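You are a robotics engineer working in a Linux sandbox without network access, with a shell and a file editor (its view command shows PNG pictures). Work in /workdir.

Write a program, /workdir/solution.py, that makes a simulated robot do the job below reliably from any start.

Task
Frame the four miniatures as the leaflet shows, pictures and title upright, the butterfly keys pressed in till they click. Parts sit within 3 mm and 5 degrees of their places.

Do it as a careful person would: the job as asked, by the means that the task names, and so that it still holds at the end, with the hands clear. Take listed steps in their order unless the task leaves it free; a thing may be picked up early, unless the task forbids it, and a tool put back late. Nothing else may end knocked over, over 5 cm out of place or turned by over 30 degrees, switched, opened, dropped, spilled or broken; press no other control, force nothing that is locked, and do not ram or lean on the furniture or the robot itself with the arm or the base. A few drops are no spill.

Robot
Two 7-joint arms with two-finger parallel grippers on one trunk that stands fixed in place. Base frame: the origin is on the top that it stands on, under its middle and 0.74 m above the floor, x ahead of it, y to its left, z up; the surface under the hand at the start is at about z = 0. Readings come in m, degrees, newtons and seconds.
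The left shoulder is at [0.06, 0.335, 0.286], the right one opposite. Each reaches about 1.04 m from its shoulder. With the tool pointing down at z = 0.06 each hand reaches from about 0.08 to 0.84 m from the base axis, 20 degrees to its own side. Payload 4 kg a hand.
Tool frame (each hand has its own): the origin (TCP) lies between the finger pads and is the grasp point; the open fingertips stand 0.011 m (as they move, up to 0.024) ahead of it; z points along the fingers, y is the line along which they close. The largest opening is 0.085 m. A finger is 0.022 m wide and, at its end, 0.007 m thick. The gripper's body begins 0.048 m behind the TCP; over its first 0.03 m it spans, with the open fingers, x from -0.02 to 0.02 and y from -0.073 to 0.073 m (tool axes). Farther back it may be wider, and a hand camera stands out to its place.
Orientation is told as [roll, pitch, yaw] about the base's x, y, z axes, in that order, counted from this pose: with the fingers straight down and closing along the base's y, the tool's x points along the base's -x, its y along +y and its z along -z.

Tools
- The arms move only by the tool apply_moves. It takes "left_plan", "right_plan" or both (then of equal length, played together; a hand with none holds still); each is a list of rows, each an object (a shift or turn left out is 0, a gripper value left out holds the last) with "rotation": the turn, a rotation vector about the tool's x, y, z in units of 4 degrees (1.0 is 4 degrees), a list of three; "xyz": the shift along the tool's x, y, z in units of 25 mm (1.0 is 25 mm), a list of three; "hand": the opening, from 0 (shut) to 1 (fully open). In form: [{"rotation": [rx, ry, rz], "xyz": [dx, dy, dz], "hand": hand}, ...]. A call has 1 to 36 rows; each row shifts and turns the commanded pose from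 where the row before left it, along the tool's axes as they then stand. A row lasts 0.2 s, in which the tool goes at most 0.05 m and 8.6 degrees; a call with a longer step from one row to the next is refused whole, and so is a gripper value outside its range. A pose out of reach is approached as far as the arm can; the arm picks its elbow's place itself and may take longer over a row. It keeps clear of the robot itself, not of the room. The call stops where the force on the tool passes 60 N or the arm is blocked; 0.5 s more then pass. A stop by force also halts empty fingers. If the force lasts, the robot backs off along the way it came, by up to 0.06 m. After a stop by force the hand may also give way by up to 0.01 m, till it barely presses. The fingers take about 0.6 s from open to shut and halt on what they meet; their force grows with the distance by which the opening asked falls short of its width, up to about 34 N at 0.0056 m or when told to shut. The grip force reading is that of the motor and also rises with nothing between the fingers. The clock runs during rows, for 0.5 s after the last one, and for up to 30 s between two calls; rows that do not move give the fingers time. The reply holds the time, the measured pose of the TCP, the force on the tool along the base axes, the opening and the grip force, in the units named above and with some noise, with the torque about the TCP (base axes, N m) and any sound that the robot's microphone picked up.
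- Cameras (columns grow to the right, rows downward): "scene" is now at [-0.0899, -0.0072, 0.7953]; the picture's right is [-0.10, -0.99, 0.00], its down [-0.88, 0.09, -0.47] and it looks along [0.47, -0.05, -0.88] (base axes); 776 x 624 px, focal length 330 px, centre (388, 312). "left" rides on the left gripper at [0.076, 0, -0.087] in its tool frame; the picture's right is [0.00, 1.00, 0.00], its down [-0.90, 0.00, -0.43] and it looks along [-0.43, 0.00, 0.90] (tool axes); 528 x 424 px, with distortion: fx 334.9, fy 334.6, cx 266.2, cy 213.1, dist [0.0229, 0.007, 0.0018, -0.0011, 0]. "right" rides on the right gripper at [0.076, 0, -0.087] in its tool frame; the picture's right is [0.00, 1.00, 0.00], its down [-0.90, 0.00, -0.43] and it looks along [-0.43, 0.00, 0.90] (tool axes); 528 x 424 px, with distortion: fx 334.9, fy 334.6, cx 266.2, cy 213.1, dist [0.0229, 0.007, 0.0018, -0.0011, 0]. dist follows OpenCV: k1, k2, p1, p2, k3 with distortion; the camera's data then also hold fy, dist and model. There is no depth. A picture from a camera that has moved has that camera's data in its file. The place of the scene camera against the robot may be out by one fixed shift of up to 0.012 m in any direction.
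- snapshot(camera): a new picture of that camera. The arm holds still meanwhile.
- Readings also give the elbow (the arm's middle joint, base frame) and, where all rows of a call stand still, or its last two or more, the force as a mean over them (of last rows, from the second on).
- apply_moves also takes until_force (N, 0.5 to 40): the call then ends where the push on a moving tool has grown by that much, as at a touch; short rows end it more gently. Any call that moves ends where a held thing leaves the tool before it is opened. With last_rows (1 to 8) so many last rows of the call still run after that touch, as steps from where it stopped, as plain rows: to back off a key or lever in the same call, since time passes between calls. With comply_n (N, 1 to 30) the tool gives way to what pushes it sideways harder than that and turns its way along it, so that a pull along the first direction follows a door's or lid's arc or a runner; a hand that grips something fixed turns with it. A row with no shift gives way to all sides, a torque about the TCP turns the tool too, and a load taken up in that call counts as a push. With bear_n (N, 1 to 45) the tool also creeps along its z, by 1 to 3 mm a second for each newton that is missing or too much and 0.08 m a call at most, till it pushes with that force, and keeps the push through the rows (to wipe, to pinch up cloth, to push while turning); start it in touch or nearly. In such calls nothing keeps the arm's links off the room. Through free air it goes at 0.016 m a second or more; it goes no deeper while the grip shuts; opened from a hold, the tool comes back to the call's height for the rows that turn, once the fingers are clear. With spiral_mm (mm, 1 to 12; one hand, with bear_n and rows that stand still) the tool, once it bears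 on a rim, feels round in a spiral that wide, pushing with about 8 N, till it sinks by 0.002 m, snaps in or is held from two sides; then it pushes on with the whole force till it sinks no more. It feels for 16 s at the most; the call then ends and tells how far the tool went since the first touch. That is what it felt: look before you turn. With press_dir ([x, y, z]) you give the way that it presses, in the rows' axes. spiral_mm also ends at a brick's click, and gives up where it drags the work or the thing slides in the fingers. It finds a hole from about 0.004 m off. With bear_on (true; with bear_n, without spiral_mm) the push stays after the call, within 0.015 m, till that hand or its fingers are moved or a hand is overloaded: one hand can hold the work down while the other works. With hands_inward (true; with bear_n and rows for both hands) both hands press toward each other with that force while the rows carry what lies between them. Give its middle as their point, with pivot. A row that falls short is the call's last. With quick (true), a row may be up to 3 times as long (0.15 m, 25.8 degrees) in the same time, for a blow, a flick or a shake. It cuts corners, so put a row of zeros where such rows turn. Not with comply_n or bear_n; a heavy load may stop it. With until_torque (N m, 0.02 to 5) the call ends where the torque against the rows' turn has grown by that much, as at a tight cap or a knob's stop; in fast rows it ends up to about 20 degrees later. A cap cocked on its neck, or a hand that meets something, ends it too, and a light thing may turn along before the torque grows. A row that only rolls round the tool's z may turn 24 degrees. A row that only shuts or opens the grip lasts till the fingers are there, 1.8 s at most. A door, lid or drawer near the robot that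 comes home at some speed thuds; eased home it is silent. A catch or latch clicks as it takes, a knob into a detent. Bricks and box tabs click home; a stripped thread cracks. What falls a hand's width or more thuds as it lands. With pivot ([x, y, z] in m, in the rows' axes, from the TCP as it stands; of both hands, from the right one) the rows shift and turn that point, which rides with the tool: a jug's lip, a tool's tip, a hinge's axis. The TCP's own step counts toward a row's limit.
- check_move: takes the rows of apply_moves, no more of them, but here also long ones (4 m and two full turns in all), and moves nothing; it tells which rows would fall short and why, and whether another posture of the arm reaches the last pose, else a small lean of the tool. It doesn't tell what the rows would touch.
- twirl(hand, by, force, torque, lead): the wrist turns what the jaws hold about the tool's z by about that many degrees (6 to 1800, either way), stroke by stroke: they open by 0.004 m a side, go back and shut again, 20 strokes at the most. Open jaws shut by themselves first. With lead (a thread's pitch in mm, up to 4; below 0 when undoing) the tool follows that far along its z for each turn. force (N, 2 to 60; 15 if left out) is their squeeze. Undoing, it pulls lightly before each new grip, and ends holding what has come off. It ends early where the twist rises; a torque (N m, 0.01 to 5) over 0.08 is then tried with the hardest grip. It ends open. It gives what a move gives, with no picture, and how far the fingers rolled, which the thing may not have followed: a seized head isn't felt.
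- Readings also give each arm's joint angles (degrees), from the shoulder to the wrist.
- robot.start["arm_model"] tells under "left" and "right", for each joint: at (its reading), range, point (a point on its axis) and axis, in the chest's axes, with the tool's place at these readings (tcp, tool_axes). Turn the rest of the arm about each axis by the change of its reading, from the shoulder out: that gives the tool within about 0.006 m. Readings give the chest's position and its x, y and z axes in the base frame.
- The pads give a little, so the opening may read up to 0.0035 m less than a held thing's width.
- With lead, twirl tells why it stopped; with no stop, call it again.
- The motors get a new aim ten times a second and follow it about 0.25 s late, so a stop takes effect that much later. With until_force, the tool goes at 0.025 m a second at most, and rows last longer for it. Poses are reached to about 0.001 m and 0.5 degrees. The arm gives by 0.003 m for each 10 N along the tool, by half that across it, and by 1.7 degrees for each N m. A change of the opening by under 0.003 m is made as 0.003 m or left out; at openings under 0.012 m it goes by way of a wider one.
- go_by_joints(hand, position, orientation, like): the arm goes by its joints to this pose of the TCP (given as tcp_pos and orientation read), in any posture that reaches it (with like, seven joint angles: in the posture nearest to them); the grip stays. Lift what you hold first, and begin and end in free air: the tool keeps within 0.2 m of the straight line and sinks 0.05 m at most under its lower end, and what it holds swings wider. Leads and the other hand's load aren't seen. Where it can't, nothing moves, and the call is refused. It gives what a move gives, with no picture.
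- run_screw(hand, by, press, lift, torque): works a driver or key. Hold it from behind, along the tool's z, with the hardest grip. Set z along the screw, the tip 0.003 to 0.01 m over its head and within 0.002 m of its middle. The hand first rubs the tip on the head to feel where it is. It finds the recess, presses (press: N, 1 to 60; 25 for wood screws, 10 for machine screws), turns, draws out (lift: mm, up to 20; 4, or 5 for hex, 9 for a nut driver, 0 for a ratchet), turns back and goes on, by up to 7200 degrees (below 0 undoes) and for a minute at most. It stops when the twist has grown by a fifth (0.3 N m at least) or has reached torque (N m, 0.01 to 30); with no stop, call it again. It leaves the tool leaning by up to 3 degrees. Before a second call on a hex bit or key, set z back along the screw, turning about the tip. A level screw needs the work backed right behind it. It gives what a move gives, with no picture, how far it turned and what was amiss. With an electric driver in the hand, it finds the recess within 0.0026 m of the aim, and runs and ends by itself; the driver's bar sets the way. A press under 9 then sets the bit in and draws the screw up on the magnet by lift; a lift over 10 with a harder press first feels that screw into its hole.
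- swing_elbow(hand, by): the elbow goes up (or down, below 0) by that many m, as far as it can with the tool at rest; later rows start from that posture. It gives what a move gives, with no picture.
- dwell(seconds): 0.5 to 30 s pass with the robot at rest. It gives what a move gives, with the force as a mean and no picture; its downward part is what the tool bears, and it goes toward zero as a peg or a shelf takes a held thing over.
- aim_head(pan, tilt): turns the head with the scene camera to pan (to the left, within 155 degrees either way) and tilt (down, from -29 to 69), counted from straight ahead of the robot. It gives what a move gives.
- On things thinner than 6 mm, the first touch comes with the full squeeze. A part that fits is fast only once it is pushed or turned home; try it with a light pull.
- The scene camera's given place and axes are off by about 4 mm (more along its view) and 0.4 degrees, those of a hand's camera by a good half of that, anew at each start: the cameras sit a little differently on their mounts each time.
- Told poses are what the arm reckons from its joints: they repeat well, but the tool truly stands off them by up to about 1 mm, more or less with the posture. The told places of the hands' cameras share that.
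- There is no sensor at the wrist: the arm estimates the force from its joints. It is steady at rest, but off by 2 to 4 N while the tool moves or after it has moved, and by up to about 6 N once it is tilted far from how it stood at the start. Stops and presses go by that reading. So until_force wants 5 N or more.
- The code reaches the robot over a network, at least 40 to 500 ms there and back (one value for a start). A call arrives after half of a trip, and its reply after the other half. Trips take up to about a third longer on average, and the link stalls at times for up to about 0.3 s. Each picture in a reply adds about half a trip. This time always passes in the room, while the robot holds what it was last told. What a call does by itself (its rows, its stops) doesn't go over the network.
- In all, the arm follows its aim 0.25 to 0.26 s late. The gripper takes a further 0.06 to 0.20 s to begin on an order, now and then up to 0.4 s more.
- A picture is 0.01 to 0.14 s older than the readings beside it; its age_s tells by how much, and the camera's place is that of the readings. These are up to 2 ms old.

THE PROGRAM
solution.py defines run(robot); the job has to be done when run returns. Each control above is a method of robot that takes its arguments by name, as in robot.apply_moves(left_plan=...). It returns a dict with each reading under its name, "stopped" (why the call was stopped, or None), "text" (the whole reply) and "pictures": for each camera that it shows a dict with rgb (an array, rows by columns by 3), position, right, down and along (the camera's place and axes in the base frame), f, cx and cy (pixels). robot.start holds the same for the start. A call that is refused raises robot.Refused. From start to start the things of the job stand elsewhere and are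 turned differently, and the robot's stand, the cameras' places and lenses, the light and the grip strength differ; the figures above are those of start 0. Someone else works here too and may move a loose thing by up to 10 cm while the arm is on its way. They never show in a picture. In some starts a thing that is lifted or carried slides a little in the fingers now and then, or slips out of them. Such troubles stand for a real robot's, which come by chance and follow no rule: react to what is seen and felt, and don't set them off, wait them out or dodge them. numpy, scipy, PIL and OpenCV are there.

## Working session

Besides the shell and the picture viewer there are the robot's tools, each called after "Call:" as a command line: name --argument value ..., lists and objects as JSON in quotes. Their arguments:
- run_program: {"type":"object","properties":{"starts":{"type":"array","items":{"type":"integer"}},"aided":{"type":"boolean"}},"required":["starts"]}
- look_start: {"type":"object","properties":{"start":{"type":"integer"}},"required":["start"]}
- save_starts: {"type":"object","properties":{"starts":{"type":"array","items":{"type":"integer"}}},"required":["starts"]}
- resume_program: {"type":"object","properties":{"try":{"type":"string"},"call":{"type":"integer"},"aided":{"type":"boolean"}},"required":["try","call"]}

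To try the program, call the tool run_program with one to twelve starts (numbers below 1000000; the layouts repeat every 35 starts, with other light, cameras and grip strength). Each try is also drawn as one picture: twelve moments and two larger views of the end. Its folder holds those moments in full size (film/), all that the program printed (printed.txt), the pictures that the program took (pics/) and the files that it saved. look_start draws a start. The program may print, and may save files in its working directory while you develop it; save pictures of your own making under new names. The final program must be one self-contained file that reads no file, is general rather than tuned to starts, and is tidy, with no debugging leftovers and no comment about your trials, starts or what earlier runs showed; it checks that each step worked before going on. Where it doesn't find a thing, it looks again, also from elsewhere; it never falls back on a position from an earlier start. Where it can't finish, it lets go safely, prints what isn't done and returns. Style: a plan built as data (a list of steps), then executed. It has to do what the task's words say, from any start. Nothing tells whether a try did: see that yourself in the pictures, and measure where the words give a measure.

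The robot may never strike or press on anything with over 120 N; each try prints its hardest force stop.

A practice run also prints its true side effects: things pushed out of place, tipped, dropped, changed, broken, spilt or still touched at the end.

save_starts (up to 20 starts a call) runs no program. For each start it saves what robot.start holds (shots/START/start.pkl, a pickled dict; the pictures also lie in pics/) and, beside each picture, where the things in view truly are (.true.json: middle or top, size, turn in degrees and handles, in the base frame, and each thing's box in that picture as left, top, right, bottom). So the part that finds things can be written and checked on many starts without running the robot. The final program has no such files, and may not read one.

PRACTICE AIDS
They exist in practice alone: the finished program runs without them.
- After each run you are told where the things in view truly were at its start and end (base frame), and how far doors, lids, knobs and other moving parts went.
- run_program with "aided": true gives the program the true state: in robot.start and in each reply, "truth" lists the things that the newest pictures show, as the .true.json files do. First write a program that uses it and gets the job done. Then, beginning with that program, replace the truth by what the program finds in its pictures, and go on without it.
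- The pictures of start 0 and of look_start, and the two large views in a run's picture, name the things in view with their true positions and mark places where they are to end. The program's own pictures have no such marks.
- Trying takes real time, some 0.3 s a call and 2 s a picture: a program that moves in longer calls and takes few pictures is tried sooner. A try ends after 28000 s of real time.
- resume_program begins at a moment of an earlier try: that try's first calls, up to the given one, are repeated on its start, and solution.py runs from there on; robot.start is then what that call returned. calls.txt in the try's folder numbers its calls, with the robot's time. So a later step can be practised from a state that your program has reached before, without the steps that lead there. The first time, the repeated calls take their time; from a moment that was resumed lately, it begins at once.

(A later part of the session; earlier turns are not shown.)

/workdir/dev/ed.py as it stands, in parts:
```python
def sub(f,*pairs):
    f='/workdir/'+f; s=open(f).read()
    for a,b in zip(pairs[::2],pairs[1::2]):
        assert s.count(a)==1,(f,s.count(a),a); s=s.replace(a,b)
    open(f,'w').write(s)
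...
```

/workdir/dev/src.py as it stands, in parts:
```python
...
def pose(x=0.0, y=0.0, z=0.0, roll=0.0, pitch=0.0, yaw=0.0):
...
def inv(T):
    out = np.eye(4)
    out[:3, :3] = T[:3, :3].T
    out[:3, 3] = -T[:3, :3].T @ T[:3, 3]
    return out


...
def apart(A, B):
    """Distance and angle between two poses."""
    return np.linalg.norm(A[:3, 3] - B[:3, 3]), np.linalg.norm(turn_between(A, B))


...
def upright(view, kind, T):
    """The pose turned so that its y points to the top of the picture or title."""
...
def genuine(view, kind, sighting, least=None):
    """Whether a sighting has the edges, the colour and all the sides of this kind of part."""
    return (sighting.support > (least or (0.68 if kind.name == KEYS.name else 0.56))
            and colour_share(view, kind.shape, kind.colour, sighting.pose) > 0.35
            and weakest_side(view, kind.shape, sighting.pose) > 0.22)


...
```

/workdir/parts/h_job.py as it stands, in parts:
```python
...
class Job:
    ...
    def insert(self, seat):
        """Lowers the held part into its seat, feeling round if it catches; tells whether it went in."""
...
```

```bash
cd /workdir; cat parts/f_motion.py parts/g_telling.py
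```

```text
# ---------------------------------------------------------------- moving

class Trouble(Exception):
    """A step went wrong; it may be tried again."""


def tool_in(reading, hand):
    return pose(*(1000 * np.array(reading[f'{hand}_tcp_pos'])), *reading[f'{hand}_orientation']) @ DOWN


class Arms:
    """The robot's controls in mm and poses.  One hand works while the other is parked."""

    def __init__(self, robot):
        self.robot, self.reading = robot, robot.start
        self.camera = {hand: inv(tool_in(robot.start, hand)) @ told_pose(robot.start['pictures'][hand]) for hand in HANDS}
        self.room = None
        self.hand = None    # the one at work
        self.aim = None     # its commanded pose, from which rows count
        self.load = None    # (kind, the tool's pose in the part's frame) of what it holds
        self.width = None   # of what it holds
        self.fallen = []    # where the part that last slipped out of the fingers may be
        self.heard = ''

    @property
    def tool(self):
        return tool_in(self.reading, self.hand)

    @property
    def opening(self):
        return 1000 * self.reading[f'{self.hand}_grip_width']

    @property
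    def joints(self):
        return {hand: np.array(self.reading[f'{hand}_joint angles']) for hand in HANDS}

    @property
    def balls(self):
        return np.vstack([hand_balls(self.opening)] + ([load_balls(*self.load)] if self.load else []))

    def look(self):
        view = View(self.robot.snapshot(camera=self.hand)['pictures'][self.hand], self.tool @ self.camera[self.hand])
        for corners in finger_solids(self.opening):
            view.hide(carry(self.tool, corners))
        return view

    def note(self, reply):
        """Takes in a reply; tells whether the call was stopped."""
        before, self.reading = self.tool, reply
        if reply['stopped']:
            self.aim = self.tool
        self.heard += str(reply.get('heard', ''))
        if self.load and (self.opening < self.width - 4 or 'left the tool' in str(reply['stopped'])):
            kind, self.load, self.aim = self.load[0], None, self.tool
            way = math.dist(before[:2, 3], self.tool[:2, 3]) + 1
            self.fallen = [Part(kind, between(self.tool, before, min(back / way, 1)), lost=True)
                           for back in np.arange(50, way + 100, 120)]
            raise Trouble(f'the {kind.name} slipped out of the fingers')
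        return bool(reply['stopped'])

    def play(self, rows, **options):
        return self.note(self.robot.apply_moves(**{f'{self.hand}_plan': rows}, **options))

    def move(self, *poses, stride=30.0, opening=None, again=True, **options):
        """Goes straight through these poses; tells whether it was stopped on the way."""
        rows, path = [], [self.aim]
        for goal in poses:
            distance, angle = apart(path[-1], goal)
            for left in range(max(1, math.ceil(distance / stride), math.ceil(angle / 6)), 0, -1):
                now, then = path[-1], between(path[-1], goal, 1 / left)
                rows.append({'xyz': ((inv(now) @ then)[:3, 3] / 25).tolist(),
                             'rotation': (turn_between(now, then) / 4).tolist()})
                path.append(then)
        if opening is not None:
            rows[0]['hand'] = min(1.0, opening / FULL_OPENING)
        for first in range(0, len(rows), 36):
            stopped = self.play(rows[first:first + 36], **options)
            fell_short = 'out of reach' in self.reading['text']
            if stopped:
                if 'as much as was asked' in self.reading['stopped'] and not fell_short:
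                    self.aim = nearest_on(path[first:first + 37], self.tool[:3, 3])
                return True
            if fell_short:
                self.aim = self.tool
                if again:
                    return self.move(poses[-1], stride=stride / 2, again=False, **options)
                if apart(self.tool, poses[-1])[0] > 2:
                    raise Trouble('the arm cannot get there')
                return False
        self.aim = path[-1]
        return False

    def feel(self, *poses, force=8.0):
        """Goes slowly through these poses; tells whether it met something."""
        return self.move(*poses, stride=3.0, until_force=force)

    def bear(self, force, **options):
        """Presses straight down with this force."""
        self.play([{'xyz': [0, 0, 0]}] * 3, bear_n=force, press_dir=(-self.tool[2, :3]).tolist(), **options)
        self.aim = self.tool

    def set_fingers(self, opening):
        self.play([{'hand': float(np.clip(opening / FULL_OPENING, 0, 1))}, {'xyz': [0, 0, 0]}])

    def rise(self, height=SAFE_HEIGHT + 6):
        """Lifts the hand straight up till it and its load are this far above the bench."""
        missing = height - (moved_balls(self.tool, self.balls) @ (0, 0, 1, -1)).min()
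        if missing > 3:
            self.move(raised(self.aim, min(missing, 12)), raised(self.aim, missing), stride=15)

    def travel(self, goal, joints=None):
        """Takes the working hand through free air to a pose."""
        if joints is None:
            joints = self.room.posture(self.hand, [goal], self.balls)[1]
        if joints is None:
            raise Trouble('a pose is out of reach')
        self.rise()
        for lift in (0, 30, 120, 240):
            stops = self.room.route(self.hand, (self.tool, self.joints[self.hand]), (goal, joints), self.balls, lift)
            try:
                for T, like in stops or ():
                    orientation = Rotation.from_matrix((T @ DOWN)[:3, :3]).as_euler('xyz', degrees=True)
                    if self.note(self.robot.go_by_joints(hand=self.hand, position=(T[:3, 3] / 1000).tolist(),
                                                         orientation=orientation.tolist(), like=like.tolist())):
                        raise Trouble('the arm was stopped on its way')
                    self.aim = T
            except self.robot.Refused:
                continue
            if stops:
                return
        raise Trouble('there is no free way for the arm')

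    def easiest(self, options, balls):
        """Of several (hand, poses, cost), the hand, poses and first joint angles that take the least effort."""
        best = (math.inf, None)
        for hand, poses, cost in options:
            cost += 3 * (hand != self.hand)
            effort, joints = self.room.posture(hand, poses, balls) if cost < best[0] else (0, None)
            if joints is not None:
                cost += effort + abs(joints - self.joints[hand]).max() / 60
                best = min(best, (cost, (hand, poses, joints)), key=lambda choice: choice[0])
        if best[1] is None:
            raise Trouble('neither hand can get there')
        return best[1]

    def survey_from(self, point, height):
        """Two pictures of a point's surroundings, taken side by side by the hand that gets there best."""
        aims = [(tilt, pose(*point, yaw=yaw) @ pose(pitch=tilt) @ pose(z=height) @ DOWN)
                for tilt in (10, 25, -10, 40) for yaw in range(0, 360, 45)]
        hand, (first, second), joints = self.easiest([(hand, [T @ pose(y=-25), T @ pose(y=25)], abs(tilt - 10) / 8)
                                                      for tilt, T in aims for hand in HANDS], hand_balls(FULL_OPENING))
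        self.use(hand)
        self.open_wide()
        self.travel(first, joints)
        views = [self.look()]
        self.move(second)
        return views + [self.look()]

    def open_wide(self):
        if self.opening < FULL_OPENING - 5:
            self.rise()
            self.set_fingers(FULL_OPENING)

    def park(self):
        if self.hand:
            self.travel(*parked(self.hand))
        self.hand = None

    def use(self, hand):
        if hand != self.hand:
            self.park()
            self.hand = hand
            self.aim = self.tool


# ---------------------------------------------------------------- making things out

def upright(view, kind, T):
    """The pose turned so that its y points to the top of the picture or title."""
    def sky(T):
        across, band = np.arange(-24, 25, 2.0), np.arange(12, 25, 2.0)
        return view.brightness(T, across, band, MINIATURE.height).mean() - view.brightness(T, across, -band, MINIATURE.height).mean()

    def word_gap(T):
        gap = np.arange(-7.6, -6, 0.4)
        return (view.brightness(T, gap, np.arange(-2, 2.1, 0.5), PLATE.height).mean()
                / view.brightness(T, gap, (-6, -5, 5, 6), PLATE.height).mean())

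    if kind.shape is MINIATURE:
        return max((T @ pose(yaw=turn) for turn in (0, 90, 180, 270)), key=sky)
    return max((T, T @ pose(yaw=180)), key=word_gap) if kind is TITLE else T


def has_pins(view, T):
    """Whether something stands out from a moulding at both places of the pins."""
    def contrast(place):
        pin, beside = (view.sample(view.tones, view.project(carry(T @ place, points))) for points in
                       (box((-1.5, 0, 1.5), (-1.5, 0, 1.5), (24, 27, 30)), box((-16, -12, 12, 16), (-2, 0, 2), [MOULDING.height])))
        return np.percentile(np.linalg.norm(pin - np.median(beside, axis=0), axis=1), 80)

    return bool(min(contrast(place) for _, place in PINS) > 0.2)


def likely_poses(view, kind, centre, half, floor, least):
    step, turn = max(1.0, kind.shape.radius / 50), min(10, round(300 / kind.shape.radius))
    found = sweep(view, kind.shape, kind.colour, centre, (half, half), step, range(0, kind.period, turn), floor, 3)
    return [T for score, T in found if score > least]


def genuine(view, kind, sighting, least=None):
    """Whether a sighting has the edges, the colour and all the sides of this kind of part."""
    return (sighting.support > (least or (0.68 if kind.name == KEYS.name else 0.56))
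            and colour_share(view, kind.shape, kind.colour, sighting.pose) > 0.35
            and weakest_side(view, kind.shape, sighting.pose) > 0.22)


def distinct(found):
    """The (kind, sighting) pairs, likeliest first, without those that overlap a likelier one."""
    def likelihood(pair):
        kind, sighting = pair
        return sighting.support + 0.1 * (lean_of(sighting.pose) < 0.5) - 0.04 * kind.tumbled - 0.08 * (kind.shape is KEY_ON_END)

    kept = []
    for kind, sighting in sorted(found, key=likelihood, reverse=True):
        face = carry(sighting.pose, kind.shape.face[::5])
        if all((better.shape.depth(carry(inv(seen.pose), face)) > -2).mean() < 0.15 for better, seen in kept):
            kept.append((kind, sighting))
    return kept


def ground_under(prism, T, obstacles, margin=0.0):
    """The heights of points on a prism's underside, and of the obstacles that reach `margin` beneath them."""
    points = carry(T, np.vstack([prism.feet[::2], prism.face[::12] * (1, 1, 0)]))
    ground = np.zeros(len(points))
    for obstacle, P in obstacles:
        if math.dist(P[:2, 3], T[:2, 3]) < prism.radius + obstacle.radius:
            over = obstacle.depth(carry(inv(P), points)) > margin
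            ground[over] = np.maximum(ground[over], P[2, 3] + obstacle.height)
    return points[:, 2], ground


def resting(views, prism, guess, obstacles):
    """The fit of a part that lies on some of the obstacles, or None."""
    fit = refine(views, prism, refine(views[:1], prism, guess, ASKEW).pose, ASKEW)
    underside, ground = ground_under(prism, fit.pose, obstacles)
    if not ground.any() or abs((underside - ground).min()) > 11 or underside.min() < -4:
        return None
    if np.ptp(ground) == 0 and ground[0] > BOARD.height:
        return refine(views, prism, pose(*fit.pose[:2, 3], ground[0], yaw=yaw_of(fit.pose)), rings=(3,))
    return fit


def spot(views, kinds, centre, half, frame, supports=()):
    """The parts of these kinds, as (kind, sighting), that lie round `centre` beside the frame or on a support."""
    found = []
    for kind, floor in itertools.product(kinds, (0, 12, 26, 37) if supports else (0,)):
        for T in likely_poses(views[0], kind, centre, half, floor, 0.45):
            if floor == 0 and not ground_under(kind.shape, T, frame, 6)[1].any():
                found.append((kind, refine(views, kind.shape, T)))
            if ground_under(kind.shape, T, supports, -3)[1].max() > max(0, floor - 5):
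                found.append((kind, resting(views, kind.shape, T, supports)))
    return distinct((kind, sighting) for kind, sighting in found if sighting and genuine(views[0], kind, sighting))


def solve_camera(views, tools, rough):
    """A hand camera's true pose on its tool and the board's pose, from pictures of the pegs."""
    centres, pixels = np.array([carry(T, (0, 0, 5)) for T in PEGS]), []
    for view in views:
        guess = sweep(view, BOARD, 'black', rough[:2, 3], (40, 40), 2, yaw_of(rough) + np.arange(-4, 5, 2), count=1)[0][1]
        pegs = refine([view], Group((PEG, T) for T in PEGS), raised(guess, BOARD.height), (6, 6, 8, 1, 1, 3), (4, 8), (0, -6, 6))
        if pegs.support < 0.6:
            raise Trouble('the pegs are not to be seen')
        pixels.append(view.project(carry(pegs.pose, centres)))

    def misses(x):
        board = rough @ pose(x[6], x[7], yaw=x[8])
        return np.concatenate([(view.pixels(carry(inv(view.pose @ pose(*x[:6])) @ board, centres)) - at)[view.shows(at)].ravel() / 0.25
                               for view, at in zip(views, pixels)] + [x / (4, 4, 5, 0.4, 0.4, 0.4, 30, 30, 5)])

    x = least_squares(misses, np.zeros(9)).x
    return inv(tools[0]) @ views[0].pose @ pose(*x[:6]), rough @ pose(x[6], x[7], yaw=x[8])


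def held_pose(view, kind, expected, tool):
    """A held part's pose.  The jaws fix it across; along them it may have slid or swung."""
    jaws = pose(yaw=90 * round(yaw_of(inv(expected) @ tool @ DOWN) / 90))
    shape = Group([(KEY_HELD if kind is KEYS else kind.shape, inv(jaws))])
    across, twist = (0.1, 0.03) if kind is KEYS else (2, 1.0)
    firm = refine([view], shape, expected @ jaws, (2, across, 0.1, 0.1, 0.1, twist), (1.5, 4))
    if firm.support < (0.45 if kind is KEYS else 0.7):
        swung = [refine([view], shape, expected @ jaws @ pose(pitch=pitch), (6, across, 5, 0.3, 10, twist), (3,), (0, -3, -6))
                 for pitch in (0, -6, 6)]
        firm = max([firm] + [s for s in swung if s.support > firm.support + 0.15], key=lambda s: s.support)
    return Sighting(firm.pose @ inv(jaws), firm.support, firm.seen)
```

```bash
cd /workdir; cat parts/h_job.py
```

```text
# ---------------------------------------------------------------- the job

@dataclass(eq=False)
class Place:
    """One part's place in the finished frame."""
    name: str
    kind: Kind
    seat: np.ndarray    # in the board's frame
    pinned: bool = False


class Job:
    def __init__(self, robot):
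        self.robot, self.arms = robot, Arms(robot)
        self.board = {}             # its pose as each hand's camera measures it
        self.scene_shift = pose()   # corrects the scene camera's told place
        self.loose = []             # the parts that lie about
        self.filled = []            # the places that have their part
        self.failed = []            # tool poses at which a grip went wrong
        self.clue = None            # where a part was last expected in vain
        self.upset = False          # a key may have tumbled
        self.roll_axis = (1, 0, 0)  # a tumbled key is always rolled the same way round

    # ---- the bench

    def scene_view(self):
        picture = self.robot.snapshot(camera='scene')['pictures']['scene']
        return View(picture, self.scene_shift @ told_pose(picture))

    @staticmethod
    def find_leaflet(view, board):
        return sweep(view, LEAFLET_FOOT, 'paper', board[:2, 3] + (240, 0), (90, 150), 3, range(-110, -69, 2), count=1)[0][1]

    def find_frame(self):
        """Finds the frame and the leaflet roughly, and parks the arms."""
        arms, view = self.arms, self.scene_view()
        score, board = sweep(view, BOARD, 'black', (350, 0), (150, 400), 4, range(-135, -45, 5), count=1)[0]
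        board = raised(refine([view], BOARD, board, rings=()).pose, BOARD.height)
        leaflet = self.find_leaflet(view, board)
        for hand in HANDS:
            arms.room = Room(board, leaflet, arms.joints)
            arms.use(hand)
            arms.park()
        arms.room = Room(board, leaflet)
        if score < 1.0:
            raise Trouble('the frame back does not show well')

    def calibrate(self, hand):
        """Finds how the hand's camera really sits, and the board's pose, from two opposite views of the pegs."""
        arms, rough = self.arms, self.arms.room.board
        arms.use(hand)
        pairs = [[rough @ pose(yaw=yaw + turn) @ pose(-25, 0, 175, pitch=tilt) @ DOWN for turn in (0, 180)]
                 for tilt in (0, 10) for yaw in (0, 90, 180, 270)]

        def effort(pair):
            (first, a), (second, b) = (arms.room.posture(hand, [T], arms.balls) for T in pair)
            if a is None or b is None:
                return math.inf
            return (first + second + (abs(a - arms.joints[hand]).max() + abs(a - b).max()) / 100
                    + 20 * sum(np.allclose(T, F) for T in pair for F in self.failed))

        views, tools = [], []
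        for T in min(pairs, key=effort):
            self.failed.append(T)
            arms.travel(T)
            views.append(arms.look())
            tools.append(arms.tool)
        arms.camera[hand], self.board[hand] = solve_camera(views, tools, rough)
        self.failed.clear()
        if len(self.board) == 1:
            self.scene_shift = pose(*(self.board[hand][:2, 3] - rough[:2, 3]))
            arms.room = Room(self.board[hand], self.scene_shift @ arms.room.leaflet)

    def survey(self):
        """Adds the loose parts that the scene camera sees with both arms out of the way."""
        self.arms.park()
        view, board = self.scene_view(), self.arms.room.board
        leaflet = self.find_leaflet(view, board)
        self.arms.room = Room(board, leaflet)
        view.hide(carry(raised(board, -BOARD.height), JIG_BASE.corners), 1)
        view.hide(carry(leaflet, [(x, y, z) for x in (-210, 210) for y, z in ((-12, 0), (130, 265))]), 1)
        for kind, step, turn, least in ([(MOULDINGS, 3, 4, 0.68)] + [(kind, 3, 10, 0.82) for kind in MINIATURES.values()]
                                        + [(TITLE, 2, 8, 0.7), (KEYS, 2, 30, 0.9)]):
            count = sum(place.kind is kind and place not in self.filled for place in PLACES)
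            for score, T in sweep(view, kind.shape, kind.colour, (370, board[1, 3]), (340, 500), step,
                                  range(0, kind.period, turn), count=count) if count else ():
                if score > least:
                    view.hide(carry(T, kind.shape.corners), 1)
                    if not any(part.kind.name == kind.name and math.dist(part.pose[:2, 3], T[:2, 3]) < 15 for part in self.loose):
                        self.loose.append(Part(kind, refine([view], kind.shape, T, (4, 4, 0.05, 0.02, 0.02, 15), ()).pose))

    def ways_to_lie(self, kind):
        return [KEYS] + TUMBLED_KEYS * self.upset if kind.name == KEYS.name else [kind]

    def remember(self, view, kind, sighting):
        """Puts a part that a hand's camera has seen on the list, in place of older notes of it."""
        part = Part(kind, sighting.pose)
        for old in [old for old in self.loose if old.kind.name == kind.name]:
            distance = math.dist(old.pose[:2, 3], part.pose[:2, 3])
            if distance < 20:
                self.loose.remove(old)
            if distance < 3 and old.sure:
                part.kind, part.sure = old.kind, True
        if sighting.seen > 0.75:
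            part.pose, part.pinned = upright(view, kind, part.pose), kind is MOULDINGS and has_pins(view, part.pose)
        if part.kind.tumbled and part.pose[:3, 0] @ self.roll_axis < 0:
            part.pose = part.pose @ pose(yaw=180)
        self.loose.append(part)
        return part

    def inspect(self, sought):
        """Renews the list of loose parts from a hand's picture; returns those like `sought` that show well."""
        view, centre = self.arms.look(), sought.pose[:2, 3].copy()
        for part in self.loose:
            if part is not sought and not part.askew and math.dist(part.pose[:2, 3], centre) < part.kind.shape.radius + 80:
                sighting = refine([view], part.kind.shape, part.pose, rings=(3,))
                if sighting.support > 0.6 and sighting.seen > 0.4:
                    part.pose = sighting.pose
        found = spot([view], self.ways_to_lie(sought.kind), centre, 125, self.frame())
        parts = [(self.remember(view, kind, sighting), sighting) for kind, sighting in found]
        self.loose = [part for part in self.loose if part is not sought]
        return [part for part, sighting in parts if sighting.seen > 0.75]

    def scan(self, place, centre):
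        """Looks round a point for a place's part, however it lies; tells whether one turned up."""
        kind, known = place.kind, len(self.loose) + len(self.filled)
        self.upset |= kind is KEYS
        views = self.arms.survey_from((*centre, 10), 110 + kind.shape.radius / 2)
        if self.sits(views, place):
            self.filled.append(place)
        seats = [(self.board[self.arms.hand] @ full.seat)[:2, 3] for full in self.filled if full.kind is kind]
        for way, sighting in spot(views, self.ways_to_lie(kind), centre, 100, self.frame(), self.obstacles()):
            if all(math.dist(sighting.pose[:2, 3], seat) > 8 for seat in seats):
                self.remember(views[0], way, sighting)
        return len(self.loose) + len(self.filled) > known

    def trace_lost(self, place):
        """Looks where a part was dropped or disturbed."""
        clues = [part.pose[:2, 3] for part in self.loose if part.lost]
        self.loose = [part for part in self.loose if not part.lost]
        for self.clue in clues:
            if self.scan(place, self.clue):
                return

    def searches(self, place):
        """Looks ever wider for a missing part, and yields after each look."""
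        self.survey()
        yield True
        middle = self.arms.room.board[1, 3]
        points = [(x, middle + y) for x in (130, 290, 450, 610) for y in (0, 170, -170, 340, -340, 510, -510)]
        if self.clue is not None:
            points = [self.clue] + sorted(points, key=lambda point: math.dist(point, self.clue))
        for point in points:
            with contextlib.suppress(Trouble):
                self.scan(place, point)
            yield True

    def frame(self):
        """The jig and the frame as it now stands, as (prism, pose)."""
        board = self.arms.room.board
        return ([(prism, raised(board, -BOARD.height)) for prism in (JIG_BASE, JIG_RIM, BOARD)]
                + [(place.kind.shape, board @ place.seat) for place in self.filled])

    def obstacles(self, but=None):
        return self.frame() + [(part.kind.shape, part.pose) for part in self.loose if part is not but]

    def free_spots(self, kind, near, but=None):
        """Poses, nearest first, in which a part can lie on the bench with room for the fingers."""
        middle, obstacles, room = self.arms.room.board[1, 3], self.obstacles(but), 75 if kind.tumbled else 30
        outline = kind.shape.points[::max(1, len(kind.shape.points) // 24)]
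        points = sorted(((x, middle + y) for x in range(170, 520, 45) for y in range(-400, 401, 40)),
                        key=lambda point: math.dist(point, near))
        for point, yaw in itertools.product(points, (0, 90, 180, 270)):
            T = pose(*point, yaw=yaw)
            rim = carry(T, outline)
            if (rim[:, 0].min() > 150 and rim[:, 0].max() < 530 and abs(rim[:, 1] - middle).max() < 440
                    and all(math.dist(point, P[:2, 3]) > prism.radius + kind.shape.radius + room
                            or prism.depth(carry(inv(P), rim)).max() < -room for prism, P in obstacles)):
                yield T

    # ---- taking a part

    def grasp_for(self, part, seat, but=None):
        options = grips(part, self.obstacles(but or part), self.failed)
        return choose_grasp(self.arms.room, part, options, seat, self.arms.joints, self.arms.hand)

    def onward(self, part, place, but=None):
        """A grasp that takes a part to its seat or, if it has tumbled, rolls it over; or None."""
        if not part.kind.tumbled:
            return self.grasp_for(part, self.arms.room.board @ place.seat, but)
        for T in itertools.islice(self.free_spots(part.kind, part.pose[:2, 3], but or part), 16):
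            grasp = self.grasp_for(part, rolled(part.kind, T), but)
            if grasp:
                return replace(grasp, stopover=rolled(part.kind, T))
        return None

    def plan_grasp(self, part, place):
        """The grasp that takes the part on; where that is awkward, one that takes it to a stopover first."""
        grasp = None if part.askew else self.onward(part, place)
        if not grasp or grasp.cost > 22:
            for T in itertools.islice(self.free_spots(part.kind, part.pose[:2, 3], part), 0, 120, 3):
                first = self.grasp_for(part, T)
                if first and grasp and first.cost + 8 > grasp.cost:
                    break
                if first and self.onward(Part(part.kind, T @ pose(yaw=first.turn)), place, part):
                    return replace(first, stopover=T @ pose(yaw=first.turn))
        if not grasp:
            self.loose.remove(part)
            raise Trouble(f'the {part.kind.name} is out of reach')
        return grasp

    def candidates(self, place):
        return [part for part in self.loose if part.kind.name == place.kind.name and part.pinned in (None, place.pinned)]

    def select(self, place):
        """The loose part that suits this place best, with an eye on the places still to fill."""
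        parts = self.candidates(place)
        urgent = [part for part in parts if part.askew or part.kind.tumbled or part.pinned]
        if urgent or len(parts) == 1:
            return (urgent or parts)[-1]
        places = [place] + [p for p in PLACES if p is not place and p not in self.filled
                            and (p.kind, p.pinned) == (place.kind, place.pinned)]
        grasps = [[self.onward(part, p) for part in parts] for p in places[:len(parts)]]
        return parts[linear_sum_assignment([[grasp.cost if grasp else 60 for grasp in row] for row in grasps])[1][0]]

    def approach(self, place):
        """Brings a hand over a part for this place and looks at it; returns the part and the grasp.

        Returns None if the part turns out to sit in its place."""
        arms, searches, part, clear = self.arms, self.searches(place), None, []
        self.trace_lost(place)
        for _ in range(30):
            while place not in self.filled and not self.candidates(place):
                if not next(searches, False):
                    raise Trouble(f'no {place.kind.name} is to be found')
            if place in self.filled:
                return None
            part = part or self.select(place)
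            grasp = self.plan_grasp(part, place)
            look = part.pose @ grasp.tool @ pose(*part.kind.look)
            if (part in clear and grasp.hand == arms.hand and np.less(apart(arms.tool, look), (30, 25)).all()
                    and abs(grasp.joints - arms.joints[arms.hand]).max() < 60):
                return part, grasp
            arms.use(grasp.hand)
            arms.open_wide()
            arms.travel(look, grasp.joints)
            if part.askew:
                return part, grasp
            expected, clear = part.pose[:2, 3], self.inspect(part)
            near = [p for p in self.candidates(place) if math.dist(p.pose[:2, 3], expected) < 130]
            part = min(near, key=lambda p: math.dist(p.pose[:2, 3], expected), default=None)
            if not clear:
                self.clue = expected
        raise Trouble(f'no {place.kind.name} could be made out from near')

    def check_before_grip(self, part):
        """Measures the part once more from just above it."""
        view, sigma = self.arms.look(), (3, 3, 0.3, 1, 1, 3) if part.askew else LYING
        kind, sighting = distinct((way, refine([view], way.shape, part.pose, sigma)) for way in self.ways_to_lie(part.kind))[0]
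        if sighting.support < 0.45 or not np.less(apart(sighting.pose, part.pose), (4, 8)).all():
            part.lost = part.askew
            raise Trouble(f'the {kind.name} is no longer where it was')
        part.pose = sighting.pose
        if kind is not part.kind and not part.sure:
            part.kind, part.sure = kind, True
            raise Trouble(f'the {kind.name} lies on another face than it seemed')

    def pick(self, part, grasp):
        """Grips the part and lifts it."""
        arms, kind = self.arms, part.kind

        def over(height):
            return part.pose @ pose(z=height) @ grasp.tool

        self.failed.append(over(0))
        arms.move(over(kind.shape.height + 14), opening=grasp.opening)
        self.check_before_grip(part)
        arms.feel(over(kind.shape.height + 4), over(0))
        part.lost = True
        if math.dist(arms.tool[:3, 3], over(0)[:3, 3]) > 2:
            raise Trouble(f'the fingers met something beside the {kind.name}')
        arms.set_fingers(0)
        if not -3.5 < arms.opening - grasp.width < 2:
            arms.set_fingers(grasp.opening)
            raise Trouble(f'the fingers did not close on the {kind.name}')
        self.failed.pop()
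        self.loose.remove(part)
        error = inv(over(0)) @ arms.tool
        arms.load = (kind, grasp.tool @ pose(error[0, 3], 0, error[2, 3], pitch=turn_between(pose(), error)[1]))
        arms.width, arms.heard, self.clue = arms.opening, '', None
        arms.rise()

    def let_go(self):
        arms = self.arms
        arms.load = None
        arms.set_fingers(arms.width + 5)
        arms.move(raised(arms.aim, 12), raised(arms.aim, 35), stride=12)

    def lay_down(self, spots):
        """Lays the held part on the bench, in the first of these poses that the hand can reach."""
        arms, (kind, held) = self.arms, self.arms.load
        for T in spots:
            above = raised(T @ held, SAFE_HEIGHT + 6)
            joints = arms.room.posture(arms.hand, [above, T @ held], arms.balls)[1]
            if joints is not None:
                arms.travel(above, joints)
                arms.move(raised(T @ held, 30))
                arms.feel(raised(T @ held, -8), force=6)
                doubtful = abs(arms.tool[2, 3] - (T @ held)[2, 3]) > 5
                self.loose.append(Part(kind, pose(*T[:2, 3], yaw=yaw_of(T)), lost=doubtful))
                self.roll_axis = T[:3, 0]
                return self.let_go()
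        raise Trouble(f'there is no room to lay the {kind.name} down')

    # ---- putting it in

    def landmarks(self, place, mouldings=False):
        """The bare pegs, and if wanted the other mouldings, as shapes with their poses on the board."""
        sides = [p for p in self.filled + [place] * mouldings if p.kind is MOULDINGS]
        return ([(PEG, T) for T in PEGS if all(math.dist(T[:2, 3], side.seat[:2, 3]) > 55 for side in sides)]
                + [(MOULDING_TOP, side.seat) for side in sides if mouldings and side is not place])

    def target(self, place):
        """What is measured to find a place, as a shape in the frame of its seat."""
        if place.kind is KEYS:
            return RECESS
        pins = [(MOULDING_TOP, BOTTOM.seat)] + [(pin, BOTTOM.seat @ T) for pin, T in PINS]
        return Group((shape, inv(place.seat) @ T) for shape, T in (pins if place.kind is TITLE else self.landmarks(place)))

    def measure(self, place):
        """Measures the held part and its seat in one picture; returns the seat."""
        arms, (kind, held) = self.arms, self.arms.load
        view = arms.look()
        part = held_pose(view, kind, arms.tool @ inv(held), arms.tool)
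        if part.support < 0.45 or apart(part.pose, arms.tool @ inv(held))[1] > 12:
            raise Trouble(f'the {kind.name} is not square in the fingers')
        arms.load = (kind, inv(part.pose) @ arms.tool)
        view.hide(carry(part.pose, kind.shape.corners))
        sigma = (3, 3, 0.05, 0.02, 0.02, 0.1) if kind is KEYS else (3, 3, 0.3, 0.1, 0.1, 1)
        seat = refine([view], self.target(place), self.board[arms.hand] @ place.seat, sigma, (2, 4))
        if seat.support < 0.4:
            raise Trouble(f'the place of the {place.name} cannot be made out')
        return seat.pose

    def insert(self, seat):
        """Lowers the held part into its seat, feeling round if it catches; tells whether it went in."""
        arms, (kind, held) = self.arms, self.arms.load

        def standing():
            return carry(inv(seat) @ arms.tool @ inv(held), (0, 0, 0))[2] - kind.stop

        aside = pose(y=-2.5) if kind is MOULDINGS else pose()
        arms.move(raised(seat @ aside @ held, min(kind.hover[2], kind.entry + 20)))
        arms.feel(raised(seat @ aside @ held, kind.entry + 4), raised(seat @ held, kind.entry + 3),
                  raised(seat @ held, kind.stop or -6))
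        if 1.7 < standing() < kind.entry + 3:
            arms.bear(15, spiral_mm=4)
        if kind is TITLE and standing() < 3.5:
            arms.feel(raised(arms.aim, -10), force=15)
        return standing() < (2.4 if kind.shape is MINIATURE else 3.5)

    def sits(self, views, place):
        """Whether the pictures show the place's part within 3 mm and 5 degrees of its seat, the right way up."""
        kind, board = place.kind, self.board[self.arms.hand]
        marks = refine(views, Group(self.landmarks(place, mouldings=True)), board, (3, 3, 0.3, 0.1, 0.1, 0.7), (2, 4))
        seat = (marks.pose if marks.support > 0.45 else board) @ place.seat
        found = refine(views, kind.shape, raised(seat, 0.5), (3, 3, 0.5, 0.2, 0.2, 3))
        return (found.seen > 0.7 and genuine(views[0], kind, found, 0.55)
                and np.less(apart(upright(views[0], kind, found.pose), seat), (3, 5)).all())

    def take(self, place):
        """Gets a part for the place into a hand so that it can be fitted; returns the grasp, or None if it sits."""
        for _ in range(8):
            plan = self.approach(place)
            if plan is None:
                return None
            part, grasp = plan
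            self.pick(part, grasp)
            if grasp.stopover is None:
                return grasp
            self.lay_down([grasp.stopover])
        raise Trouble(f'the {place.kind.name} cannot be gripped so that it reaches its place')

    def fit(self, place):
        """Takes a part to its place in the frame and sees that it sits there."""
        arms, kind, grasp = self.arms, place.kind, self.take(place)
        if grasp is None:
            return
        turn = pose(yaw=grasp.turn)
        seat = self.board[arms.hand] @ place.seat @ turn
        hover = hover_pose(kind, seat, grasp.tool)
        joints = arms.room.posture(arms.hand, [hover, seat @ grasp.tool], hand_balls(grasp.opening))[1]
        for _ in range(2):
            arms.travel(hover, joints)
            seat = self.measure(place) @ turn
            if self.insert(seat):
                break
        else:
            raise Trouble(f'the {kind.name} does not go in')
        self.loose.append(Part(kind, seat, lost=True))
        self.let_go()
        arms.move(seat @ grasp.tool @ pose(*kind.look), opening=FULL_OPENING)
        if not self.sits([arms.look()], place):
            raise Trouble(f'the {kind.name} does not sit in its place')
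        self.loose.pop()
        self.filled.append(place)

    def press(self, place):
        """Presses a key in with the shut fingers, harder and harder, till it clicks."""
        arms = self.arms
        if place not in self.filled:
            self.fit(place)
        if 'snap' not in arms.heard:
            tops = {hand: self.board[hand] @ raised(place.seat, KEY.height + fingertip(0)) for hand in HANDS}
            pushes = [(hand, tops[hand] @ pose(yaw=spin) @ DOWN) for hand in HANDS for spin in (90, 270, 0, 180)]
            hand, (above, T), joints = arms.easiest([(hand, [raised(T, 22), T], 0) for hand, T in pushes], hand_balls(0))
            arms.use(hand)
            arms.set_fingers(0)
            arms.travel(above, joints)
            for force in (22, 38):
                if 'snap' not in arms.heard:
                    arms.feel(raised(T, -32), force=force)
            if 'snap' not in arms.heard:
                arms.bear(45)
            arms.move(above)
        if 'snap' not in arms.heard:
            self.upset = True
            self.filled.remove(place)
            self.loose.append(Part(TUMBLED_KEYS[0], raised(self.board[arms.hand] @ place.seat, 1)))
            raise Trouble('the key does not click; it has to come out again')

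    def review(self):
        """Looks over the finished frame, and from nearer at each part that does not show well."""
        arms, amiss = self.arms, []
        views = arms.survey_from(arms.room.board[:3, 3] + (0, 0, 15), 190)
        for place in PLACES:
            if not any(self.sits([view], place) for view in views):
                views = arms.survey_from((arms.room.board @ place.seat)[:3, 3], 110 + place.kind.shape.radius / 2) + views[:2]
                amiss += [place.name] * (not any(self.sits([view], place) for view in views[:2]))
        if amiss:
            raise Trouble('not seen in place: ' + ', '.join(amiss))

    # ---- carrying out the plan

    def free_hand(self):
        """Gets the working hand empty and into free air after something went wrong."""
        arms = self.arms
        self.loose, arms.fallen = self.loose + arms.fallen, []
        if arms.load:
            self.lay_down(self.free_spots(arms.load[0], arms.tool[:2, 3]))
        if arms.hand:
            arms.rise()

    def attempt(self, step):
        """Carries out a step, trying again after trouble; tells whether it got done."""
        for _ in range(step.tries):
            try:
                self.free_hand()
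                step.action(self, *step.arguments)
                return True
            except (Trouble, self.robot.Refused) as trouble:
                print(f'{step.title}: {trouble}')
        return False

    def stand_clear(self):
        self.free_hand()
        self.arms.park()


@dataclass(frozen=True)
class Step:
    title: str
    action: object
    arguments: tuple = ()
    tries: int = 3


BOTTOM = Place('pinned moulding', MOULDINGS, pose(0, -96), pinned=True)
PICTURES = [Place(MINIATURES[colour].name, MINIATURES[colour], pose(x, y))
            for colour, x, y in (('green', -36, 36), ('yellow', 36, 36), ('red', -36, -36), ('blue', 36, -36))]
SIDES = [Place(f'{name} moulding', MOULDINGS, pose(yaw=turn) @ BOTTOM.seat)
         for name, turn in (('right', 90), ('top', 180), ('left', 270))]
CORNERS = [Place(f'{name} key', KEYS, pose(yaw=turn) @ pose(96.2, 96.2, 12.5, yaw=-45))
           for name, turn in (('top right', 0), ('top left', 90), ('bottom left', 180), ('bottom right', 270))]
NAMEPLATE = Place('title plate', TITLE, raised(BOTTOM.seat, MOULDING.height))
PLACES = PICTURES + [BOTTOM] + SIDES + CORNERS + [NAMEPLATE]


def fitting(place):
    return Step(f'fit the {place.name}', Job.fit, (place,), tries=8)


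PLAN = [
    Step('find the frame', Job.find_frame),
    *(Step(f'set up the {hand} camera', Job.calibrate, (hand,)) for hand in HANDS),
    Step('find the parts', Job.survey),
    *(fitting(place) for place in PICTURES + [BOTTOM] + SIDES),
    *(step for place in CORNERS for step in (fitting(place), Step(f'press the {place.name}', Job.press, (place,), tries=6))),
    fitting(NAMEPLATE),
    Step('look over the frame', Job.review, tries=2),
]


def run(robot):
    job = Job(robot)
    left = list(itertools.dropwhile(job.attempt, PLAN))
    job.attempt(Step('stand clear', Job.stand_clear))
    print('Not done: ' + '; '.join(step.title for step in left) if left else 'The miniatures are framed.')
```

```bash
cd /workdir; cat dev/hooks.py dev/util.py dev/show.sh dev/ed.py dev/build.py; cat /tmp/spot_test.py; ls runs
```

```text
# ======== development hooks (not part of the final program)
import pickle as _pickle, time as _time, traceback as _tb, builtins as _bi, sys as _sys
_LOG=[]; _TXT=[]
def _vec(T): return np.round(np.r_[T[:3,3],Rotation.from_matrix(T[:3,:3]).as_euler('xyz',degrees=True)],2).tolist()
def _log(*a): _TXT.append(' '.join(str(x) for x in a))
def print(*a): _log('>>',*a); _bi.print(*a)
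class _Rec:
    def __init__(s,robot): s._r=robot; s.start=robot.start; s.Refused=robot.Refused; s.n=0; s.keep('start',{},robot.start)
    def keep(s,name,kw,r):
        r=dict(r); r['pictures']={k:{a:b for a,b in p.items() if a!='rgb'} for k,p in (r.get('pictures') or {}).items()}; _LOG.append((s.n,name,kw,r))
    def __getattr__(s,name):
        def call(**kw):
            s.n+=1; t=_time.time()
            try: r=getattr(s._r,name)(**kw)
            except s._r.Refused as e:
                _LOG.append((s.n,name,kw,str(e))); _log(s.n,name,'REFUSED',e); raise
            s.keep(name,kw,r)
            h=kw.get('hand') or ('left' if 'left_plan' in kw else 'right')
            if 'time_s' in r and name!='snapshot':
                extra={k:v for k,v in r.items() if not k.startswith(('left','right','chest','head','time','text','pictures','truth','stopped'))}
                opt={k:v for k,v in kw.items() if k in('until_force','bear_n','spiral_mm')}
                _log(s.n,name[:5],h[0],opt or '','t',r['time_s'],np.round(np.array(r[h+'_tcp_pos'])*1000,1).tolist(),r[h+'_orientation'],'F',r[h+'_wrist_force'],'w',round(r[h+'_grip_width']*1000,1),r[h+'_finger_force'],np.round(r[h+'_joint angles']).astype(int).tolist(),(r['stopped'] or '').replace('the force on the tool changed by as much as was asked; the commanded pose now lies on the row\'s line, as far along as the tool got','touch'),extra or '')
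            else: _log(s.n,name,kw.get('camera',''))
            return r
        return call
_refine=refine
_vinit=View.__init__
def _vi(s,*a,**k): _vinit(s,*a,**k); s.n=_LOG[-1][0]
View.__init__=_vi
_NAMES={id(v):k for k,v in list(globals().items()) if isinstance(v,(Prism,Round))}
def _spec(s):
    return _NAMES.get(id(s)) or ([(_spec(m),T) for m,T in s.members] if isinstance(s,Group) else ('round',s.rings))
_SEEN=[]
def refine(views,shape,guess,*a,**k):
    view=views[-1]; s=_refine(views,shape,guess,*a,**k); _SEEN.append(dict(n=view.n,cam=view.pose,free=np.packbits(view.free),shape=_spec(shape),guess=guess,args=a,kw=k,pose=s.pose,support=s.support,seen=s.seen,who=_sys._getframe(1).f_code.co_name,ns=[v.n for v in views],cams=[v.pose for v in views]))
    _log('     fit',_SEEN[-1]['who'],_NAMES.get(id(shape),'group'),_vec(s.pose),'d',_vec(inv(guess)@s.pose),'sup %.2f seen %.2f'%(s.support,s.seen)); return s
_run=run
def run(robot):
    t=_time.time(); rec=_Rec(robot)
    try: _run(rec)
    except Exception: print('CRASH',_tb.format_exc())
    finally:
        last=[r for _,_,_,r in _LOG if isinstance(r,dict) and 'time_s' in r][-1]
        _bi.print('calls',rec.n,'sim',last['time_s'],'real',round(_time.time()-t))
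        open('log.txt','w').write('\n'.join(_TXT)+'\n'); _pickle.dump(_LOG,open('log.pkl','wb')); _pickle.dump(_SEEN,open('fits.pkl','wb'))
import sys,json,pickle,glob,os,time
sys.path.insert(0,'/workdir/dev')
import numpy as np,cv2
np.set_printoptions(precision=2,suppress=True,linewidth=200)
import src as S
from src import *
def loadpic(f):
    p=json.load(open(f[:-4]+'.json')); p['rgb']=cv2.imread(f)[...,::-1].copy(); return p
def vec(T):
    return np.r_[T[:3,3],Rotation.from_matrix(T[:3,:3]).as_euler('xyz',degrees=True)]
def truth(s):
    T={}
    for f in glob.glob(f'/workdir/shots/{s}/pics/*.true.json'):
        for t in json.load(open(f))['things']: T[(t['name'],tuple(t['centre']))]=t
    return list(T.values())
def tpose(t):
    return pose(t['centre'][0]*1000,t['centre'][1]*1000,t['foot_top_z'][0]*1000,yaw=t['yaw']+(45 if 'key' in t['name'] else 0))
def overlay(view,items,scale=2,crop=None):
    im=cv2.resize(view.image[...,::-1].astype(np.uint8),None,fx=scale,fy=scale,interpolation=cv2.INTER_CUBIC)
    m=cv2.resize(view.free,None,fx=scale,fy=scale,interpolation=cv2.INTER_NEAREST)
    cs,_=cv2.findContours(m,cv2.RETR_LIST,cv2.CHAIN_APPROX_SIMPLE); cv2.drawContours(im,cs,-1,(255,0,255),1)
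    for shape,T,col in items:
        P,_,w=shape.edges(carry(inv(T),view.pose[:3,3]))
        for p in (view.project(carry(T,P))+.5)*scale-.5: cv2.circle(im,(int(round(p[0])),int(round(p[1]))),1 if scale>1 else 0,col,-1)
    if crop is not None:
        (x,y),r=crop; x=int(x*scale);y=int(y*scale); r=int(r*scale)
        im=cv2.copyMakeBorder(im,r,r,r,r,0)[max(y,0):max(y,0)+2*r,max(x,0):max(x,0)+2*r]
    return im
def montage(ims,cols,f='/tmp/m.png'):
    h=max(i.shape[0] for i in ims); w=max(i.shape[1] for i in ims)
    W=np.zeros((h*((len(ims)+cols-1)//cols),w*cols,3),np.uint8)
    for i,im in enumerate(ims): W[h*(i//cols):h*(i//cols)+im.shape[0],w*(i%cols):w*(i%cols)+im.shape[1]]=im
    cv2.imwrite(f,W)
def mkshape(spec):
    if isinstance(spec,str): return getattr(S,spec)
    if isinstance(spec,tuple): return Round(*spec[1])
    return Group((mkshape(m),T) for m,T in spec)
class Run:
    """A try's folder: its calls, pictures (by hook call number) and fits."""
    def __init__(s,name):
        s.dir='/workdir/runs/'+name; s.log=pickle.load(open(s.dir+'/log.pkl','rb')); s.fits=pickle.load(open(s.dir+'/fits.pkl','rb'))
        snaps=[(n,kw['camera']) for n,name,kw,r in s.log if name=='snapshot']
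        files=sorted(f for f in glob.glob(s.dir+'/pics/*.png') if not os.path.basename(f).startswith('000'))
        files.sort(key=lambda f:int(os.path.basename(f).split('_')[0]))
        s.file=dict(zip([n for n,c in snaps][::-1],files[::-1]))
    def view(s,fit):
        v=View(loadpic(s.file[fit['n']]),fit['cam']); v.free=np.unpackbits(fit['free'])[:v.free.size].reshape(v.free.shape).copy(); return v
    def reading(s,n):
        return [r for m,name,kw,r in s.log if m<=n and isinstance(r,dict) and 'left_tcp_pos' in r][-1]
    def tool(s,n):
        h=[kw['camera'] for m,name,kw,r in s.log if m==n][0]; r=s.reading(n)
        return pose(*(1000*np.array(r[h+'_tcp_pos'])),*r[h+'_orientation'])@DOWN
def crops(R,items,r=70,scale=3,cols=4,f='/tmp/m.png'):
    """items: (call n, base point or None)"""
    ims=[]
    for n,pt in items:
        fs=[q for q in R.fits if n in q['ns']]
        v=View(loadpic(R.file[n]),fs[0]['cams'][fs[0]['ns'].index(n)] if fs else told_pose(loadpic(R.file[n])))
        c=v.project(np.array([pt],float))[0] if pt is not None else (264,212)
        im=overlay(v,[],scale,(c,r)).copy(); cv2.putText(im,str(n),(4,18),0,0.6,(255,255,255),2); ims.append(im)
    if f: montage(ims,cols,f)
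    return ims
def truths(R,n,name):
    r=[r for m,nm,kw,r in R.log if m==n][0]
    return [(t['centre'],t['yaw'],t['tilt'],t['foot_top_z']) for t in r.get('truth',[]) if name in t['name']]
def kind_of(t):
    n=t['name']
    if 'key' in n: return S.KEYS
    if 'plate' in n: return S.TITLE
    if 'mould' in n: return S.MOULDINGS
    for c,k in S.MINIATURES.items():
        if 'mini' in n and c in n: return k
def pictures(names,who=None):
    """(run, n, view, truth list) for each hand picture that has a fit."""
    for name in names:
        R=Run(name); done=set(); L={n:(nm,kw,r) for n,nm,kw,r in R.log}
        for f in R.fits:
            if f['n'] in done or L[f['n']][1].get('camera') not in('left','right') or (who and f['who'] not in who): continue
            done.add(f['n']); yield R,f['n'],R.view(f),L[f['n']][2].get('truth',[]),f['who']
#!/bin/bash
# show.sh run from to : compact log between hook calls
awk -v a=$2 -v b=$3 '{ if ($1 ~ /^[0-9]+$/) n=$1+0; if (n>=a && n<=b) print }' /workdir/runs/$1/log.txt | grep -v "sup 0\.[0-${4:-4}]" | sed -e 's/ \[[-0-9]*, [-0-9]*, [-0-9]*, [-0-9]*, [-0-9]*, [-0-9]*, [-0-9]*\]//' -e "s/'until_force': /uf/" -e 's/stopped in row [0-9]* ([a-z]* hand): //' -e 's/, /,/g' -e 's/   */ /g' -e 's/-0\.0,/0,/g' -e 's/\b0\.0,/0,/g' | cut -c1-170
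def sub(f,*pairs):
    f='/workdir/'+f; s=open(f).read()
    for a,b in zip(pairs[::2],pairs[1::2]):
        assert s.count(a)==1,(f,s.count(a),a); s=s.replace(a,b)
    open(f,'w').write(s)
def cut(f,a,b,new):
    f='/workdir/'+f; s=open(f).read(); assert s.count(a)==1,(f,a,s.count(a)); i=s.index(a); j=s.index(b,i+1) if b else len(s)
    open(f,'w').write(s[:i]+new+s[j:])
import glob,sys
src=''.join(open(f).read() for f in sorted(glob.glob('/workdir/parts/*.py'))).rstrip()+'\n'
open('/workdir/dev/src.py','w').write(src)
if len(sys.argv)>1:
    if sys.argv[1]=='dev': src+='\n\n'+''.join(open('/workdir/dev/'+f).read() for f in ['hooks.py']+sys.argv[2:])
    open('/workdir/solution.py','w').write(src)
print(src.count('\n'),'lines')
import sys; sys.path.insert(0,'/workdir/dev')
from util import *
import collections
# single-view and two-view detection against the truth
def frame_for(R,tr):
    B=[q for q in R.fits if q['who']=='solve_camera'][0]['pose']; B=pose(*B[:2,3],15,yaw=yaw_of(B))
    job=Job.__new__(Job); job.arms=type('A',(),{})(); job.arms.room=type('R',(),{})(); job.arms.room.board=B; job.loose=[]
    job.filled=[p for p in PLACES if any(kind_of(t) is p.kind and math.dist(np.array(t['centre'][:2])*1000,(B@p.seat)[:2,3])<6 and t['foot_top_z'][0]>0.01 for t in tr)]
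    return job,B
stat=collections.Counter(); t0=time.time()
for d in sys.argv[2:]:
    R=Run(d); L={n:(nm,kw,r) for n,nm,kw,r in R.log}; done=set(); state=[]
    fs=[f for f in R.fits if (f['who'] in('spot',) if sys.argv[1]=='1' else len(f['ns'])==2 and f['who']=='spot_askew')]
    for f in fs:
        if f['n'] in done: continue
        done.add(f['n'])
        if sys.argv[1]=='2' and len(done)>12 and len(done)%5: continue
        tr=L[f['n']][2].get('truth',[]); job,B=frame_for(R,tr)
        v=R.view(f); views=[v]
        if sys.argv[1]=='2':
            v0=View(loadpic(R.file[f['ns'][0]]),f['cams'][0]); v0.free=v.free; views=[v0,v]
        Tl=R.tool(f['n']); c=Tl[:2,3]+Tl[:2,2]*(Tl[2,3]-10)/-Tl[2,2]
        if sys.argv[1]=='2': c=c-25*Tl[:2,1]
        shape=mkshape(f['shape'])
        kinds={KEY:[KEYS]+TUMBLED_KEYS,PLATE:[TITLE],MOULDING:[MOULDINGS]}.get(shape)
        if kinds is None:
            ms=[t for t in tr if 'mini' in t['name']]; kinds=[kind_of(min(ms,key=lambda t:math.dist(np.array(t['centre'][:2])*1000,c)))]
        found=spot(views,kinds,c,125 if len(views)==1 else 100,job.frame(),job.obstacles() if len(views)==2 else ())
        mine=[t for t in tr if kind_of(t) is kinds[0]]
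        for k,s in found:
            t=min(mine,key=lambda t:math.dist(np.array(t['centre'][:2])*1000,s.pose[:2,3]),default=None)
            e=math.dist(np.array(t['centre'][:2])*1000,s.pose[:2,3]) if t else 999
            if e>4: stat['false']+=1; print('FALSE',d,f['n'],k.name,kinds.index(k),vec(s.pose).round(),'%.2f seen %.2f'%(s.support,s.seen),round(e))
            else:
                stat['hit']+=1
                if k.tumbled or t['tilt']>3 or s.pose[2,3]>1 and t['foot_top_z'][0]<0.014 or 0.001<t['foot_top_z'][0]<0.0145 or t['foot_top_z'][0]>0.016 and k is not KEYS: print('odd',d,f['n'],k.name,kinds.index(k),vec(s.pose).round(1),'%.2f'%s.support,'truth',t['tilt'],t['foot_top_z'])
        for t in mine:
            P=np.array(t['centre'])*1000
            if max(abs(P[:2]-c))<90 and views[0].shows(views[0].project(carry(tpose(t),kinds[0].shape.face))).mean()>0.85 and not any(math.dist(P[:2],s.pose[:2,3])<4 for k,s in found) and not any(math.dist(P[:2],(B@p.seat)[:2,3])<6 for p in job.filled):
                stat['miss']+=1; print('MISS',d,f['n'],t['name'],P,t['tilt'])
        stat['views']+=1
print(stat,time.time()-t0)
002_start1
003_start0
004_start0
005_start0
006_start13
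007_start0
008_start0
008_start1
008_start4
009_start0
010_start1
010_start2
010_start3
010_start4
010_start5
010_start6
010_start7
010_start8
```

```bash
cd /workdir; python3 - <<'E'
import sys; sys.path.insert(0,'dev')
from ed import *
sub('parts/h_job.py',"""        return (found.seen > 0.7 and genuine(views[0], kind, found, 0.55)
                and np.less(apart(upright(views[0], kind, found.pose), seat), (3, 5)).all())
""","""        error = inv(seat) @ upright(views[0], kind, found.pose)
        return (found.seen > 0.7 and genuine(views[0], kind, found, 0.55)
                and max(math.hypot(*error[:2, 3]), error[2, 3]) < 3 and apart(error, pose())[1] < 5)
""")
E
python3 dev/build.py dev; time python3 /tmp/spot_test.py 2 010_start1 010_start3 010_start4 010_start6 010_start7
```

```text
1590 lines
odd 010_start1 236 butterfly key 1 [421.5 175.2   0.    0.   -0.  139.6] 0.81 truth 180 [0.0, 0.013]
odd 010_start1 248 butterfly key 2 [419.7 141.3   0.    0.   -0.   86.2] 0.94 truth 90 [-0.011, 0.023]
odd 010_start1 260 butterfly key 2 [419.8 141.3  -0.    0.   -0.   86.2] 0.93 truth 90 [-0.011, 0.023]
FALSE 010_start3 471 moulding 0 [ 244. -111.    0.   -0.    0.   -0.] 0.66 seen 0.93 15
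odd 010_start4 54 yellow miniature 0 [ 388.2 -127.1   20.8    0.6   -0.7   74.4] 0.88 truth 0 [0.019, 0.031]
odd 010_start4 259 butterfly key 1 [ 248.8 -165.3   32.1   -7.1    6.7  134. ] 0.71 truth 0 [0.028, 0.041]
FALSE 010_start4 271 butterfly key 2 [328. -63.  32.  -4.   9.  87.] 0.69 seen 1.00 119
FALSE 010_start4 281 butterfly key 2 [ 190. -243.    0.    0.    0.  144.] 0.70 seen 0.60 97
FALSE 010_start4 292 butterfly key 3 [ 346. -114.    9.   -2.   29.    4.] 0.77 seen 1.00 108
MISS 010_start6 172 butterfly key [ 440. -165.   35.] 0
MISS 010_start6 281 title plate [ 614. -375.    5.] 0
FALSE 010_start6 349 title plate 0 [400. -97.  18.  -0.   0.  90.] 0.71 seen 0.70 306
FALSE 010_start6 658 title plate 0 [224.  13.   2. -12.  -1.  90.] 0.83 seen 0.88 481
Counter({'views': 60, 'hit': 19, 'false': 6, 'miss': 2}) 199.12925577163696
real	3m19.823s
user	3m15.380s
sys	0m0.235s
```

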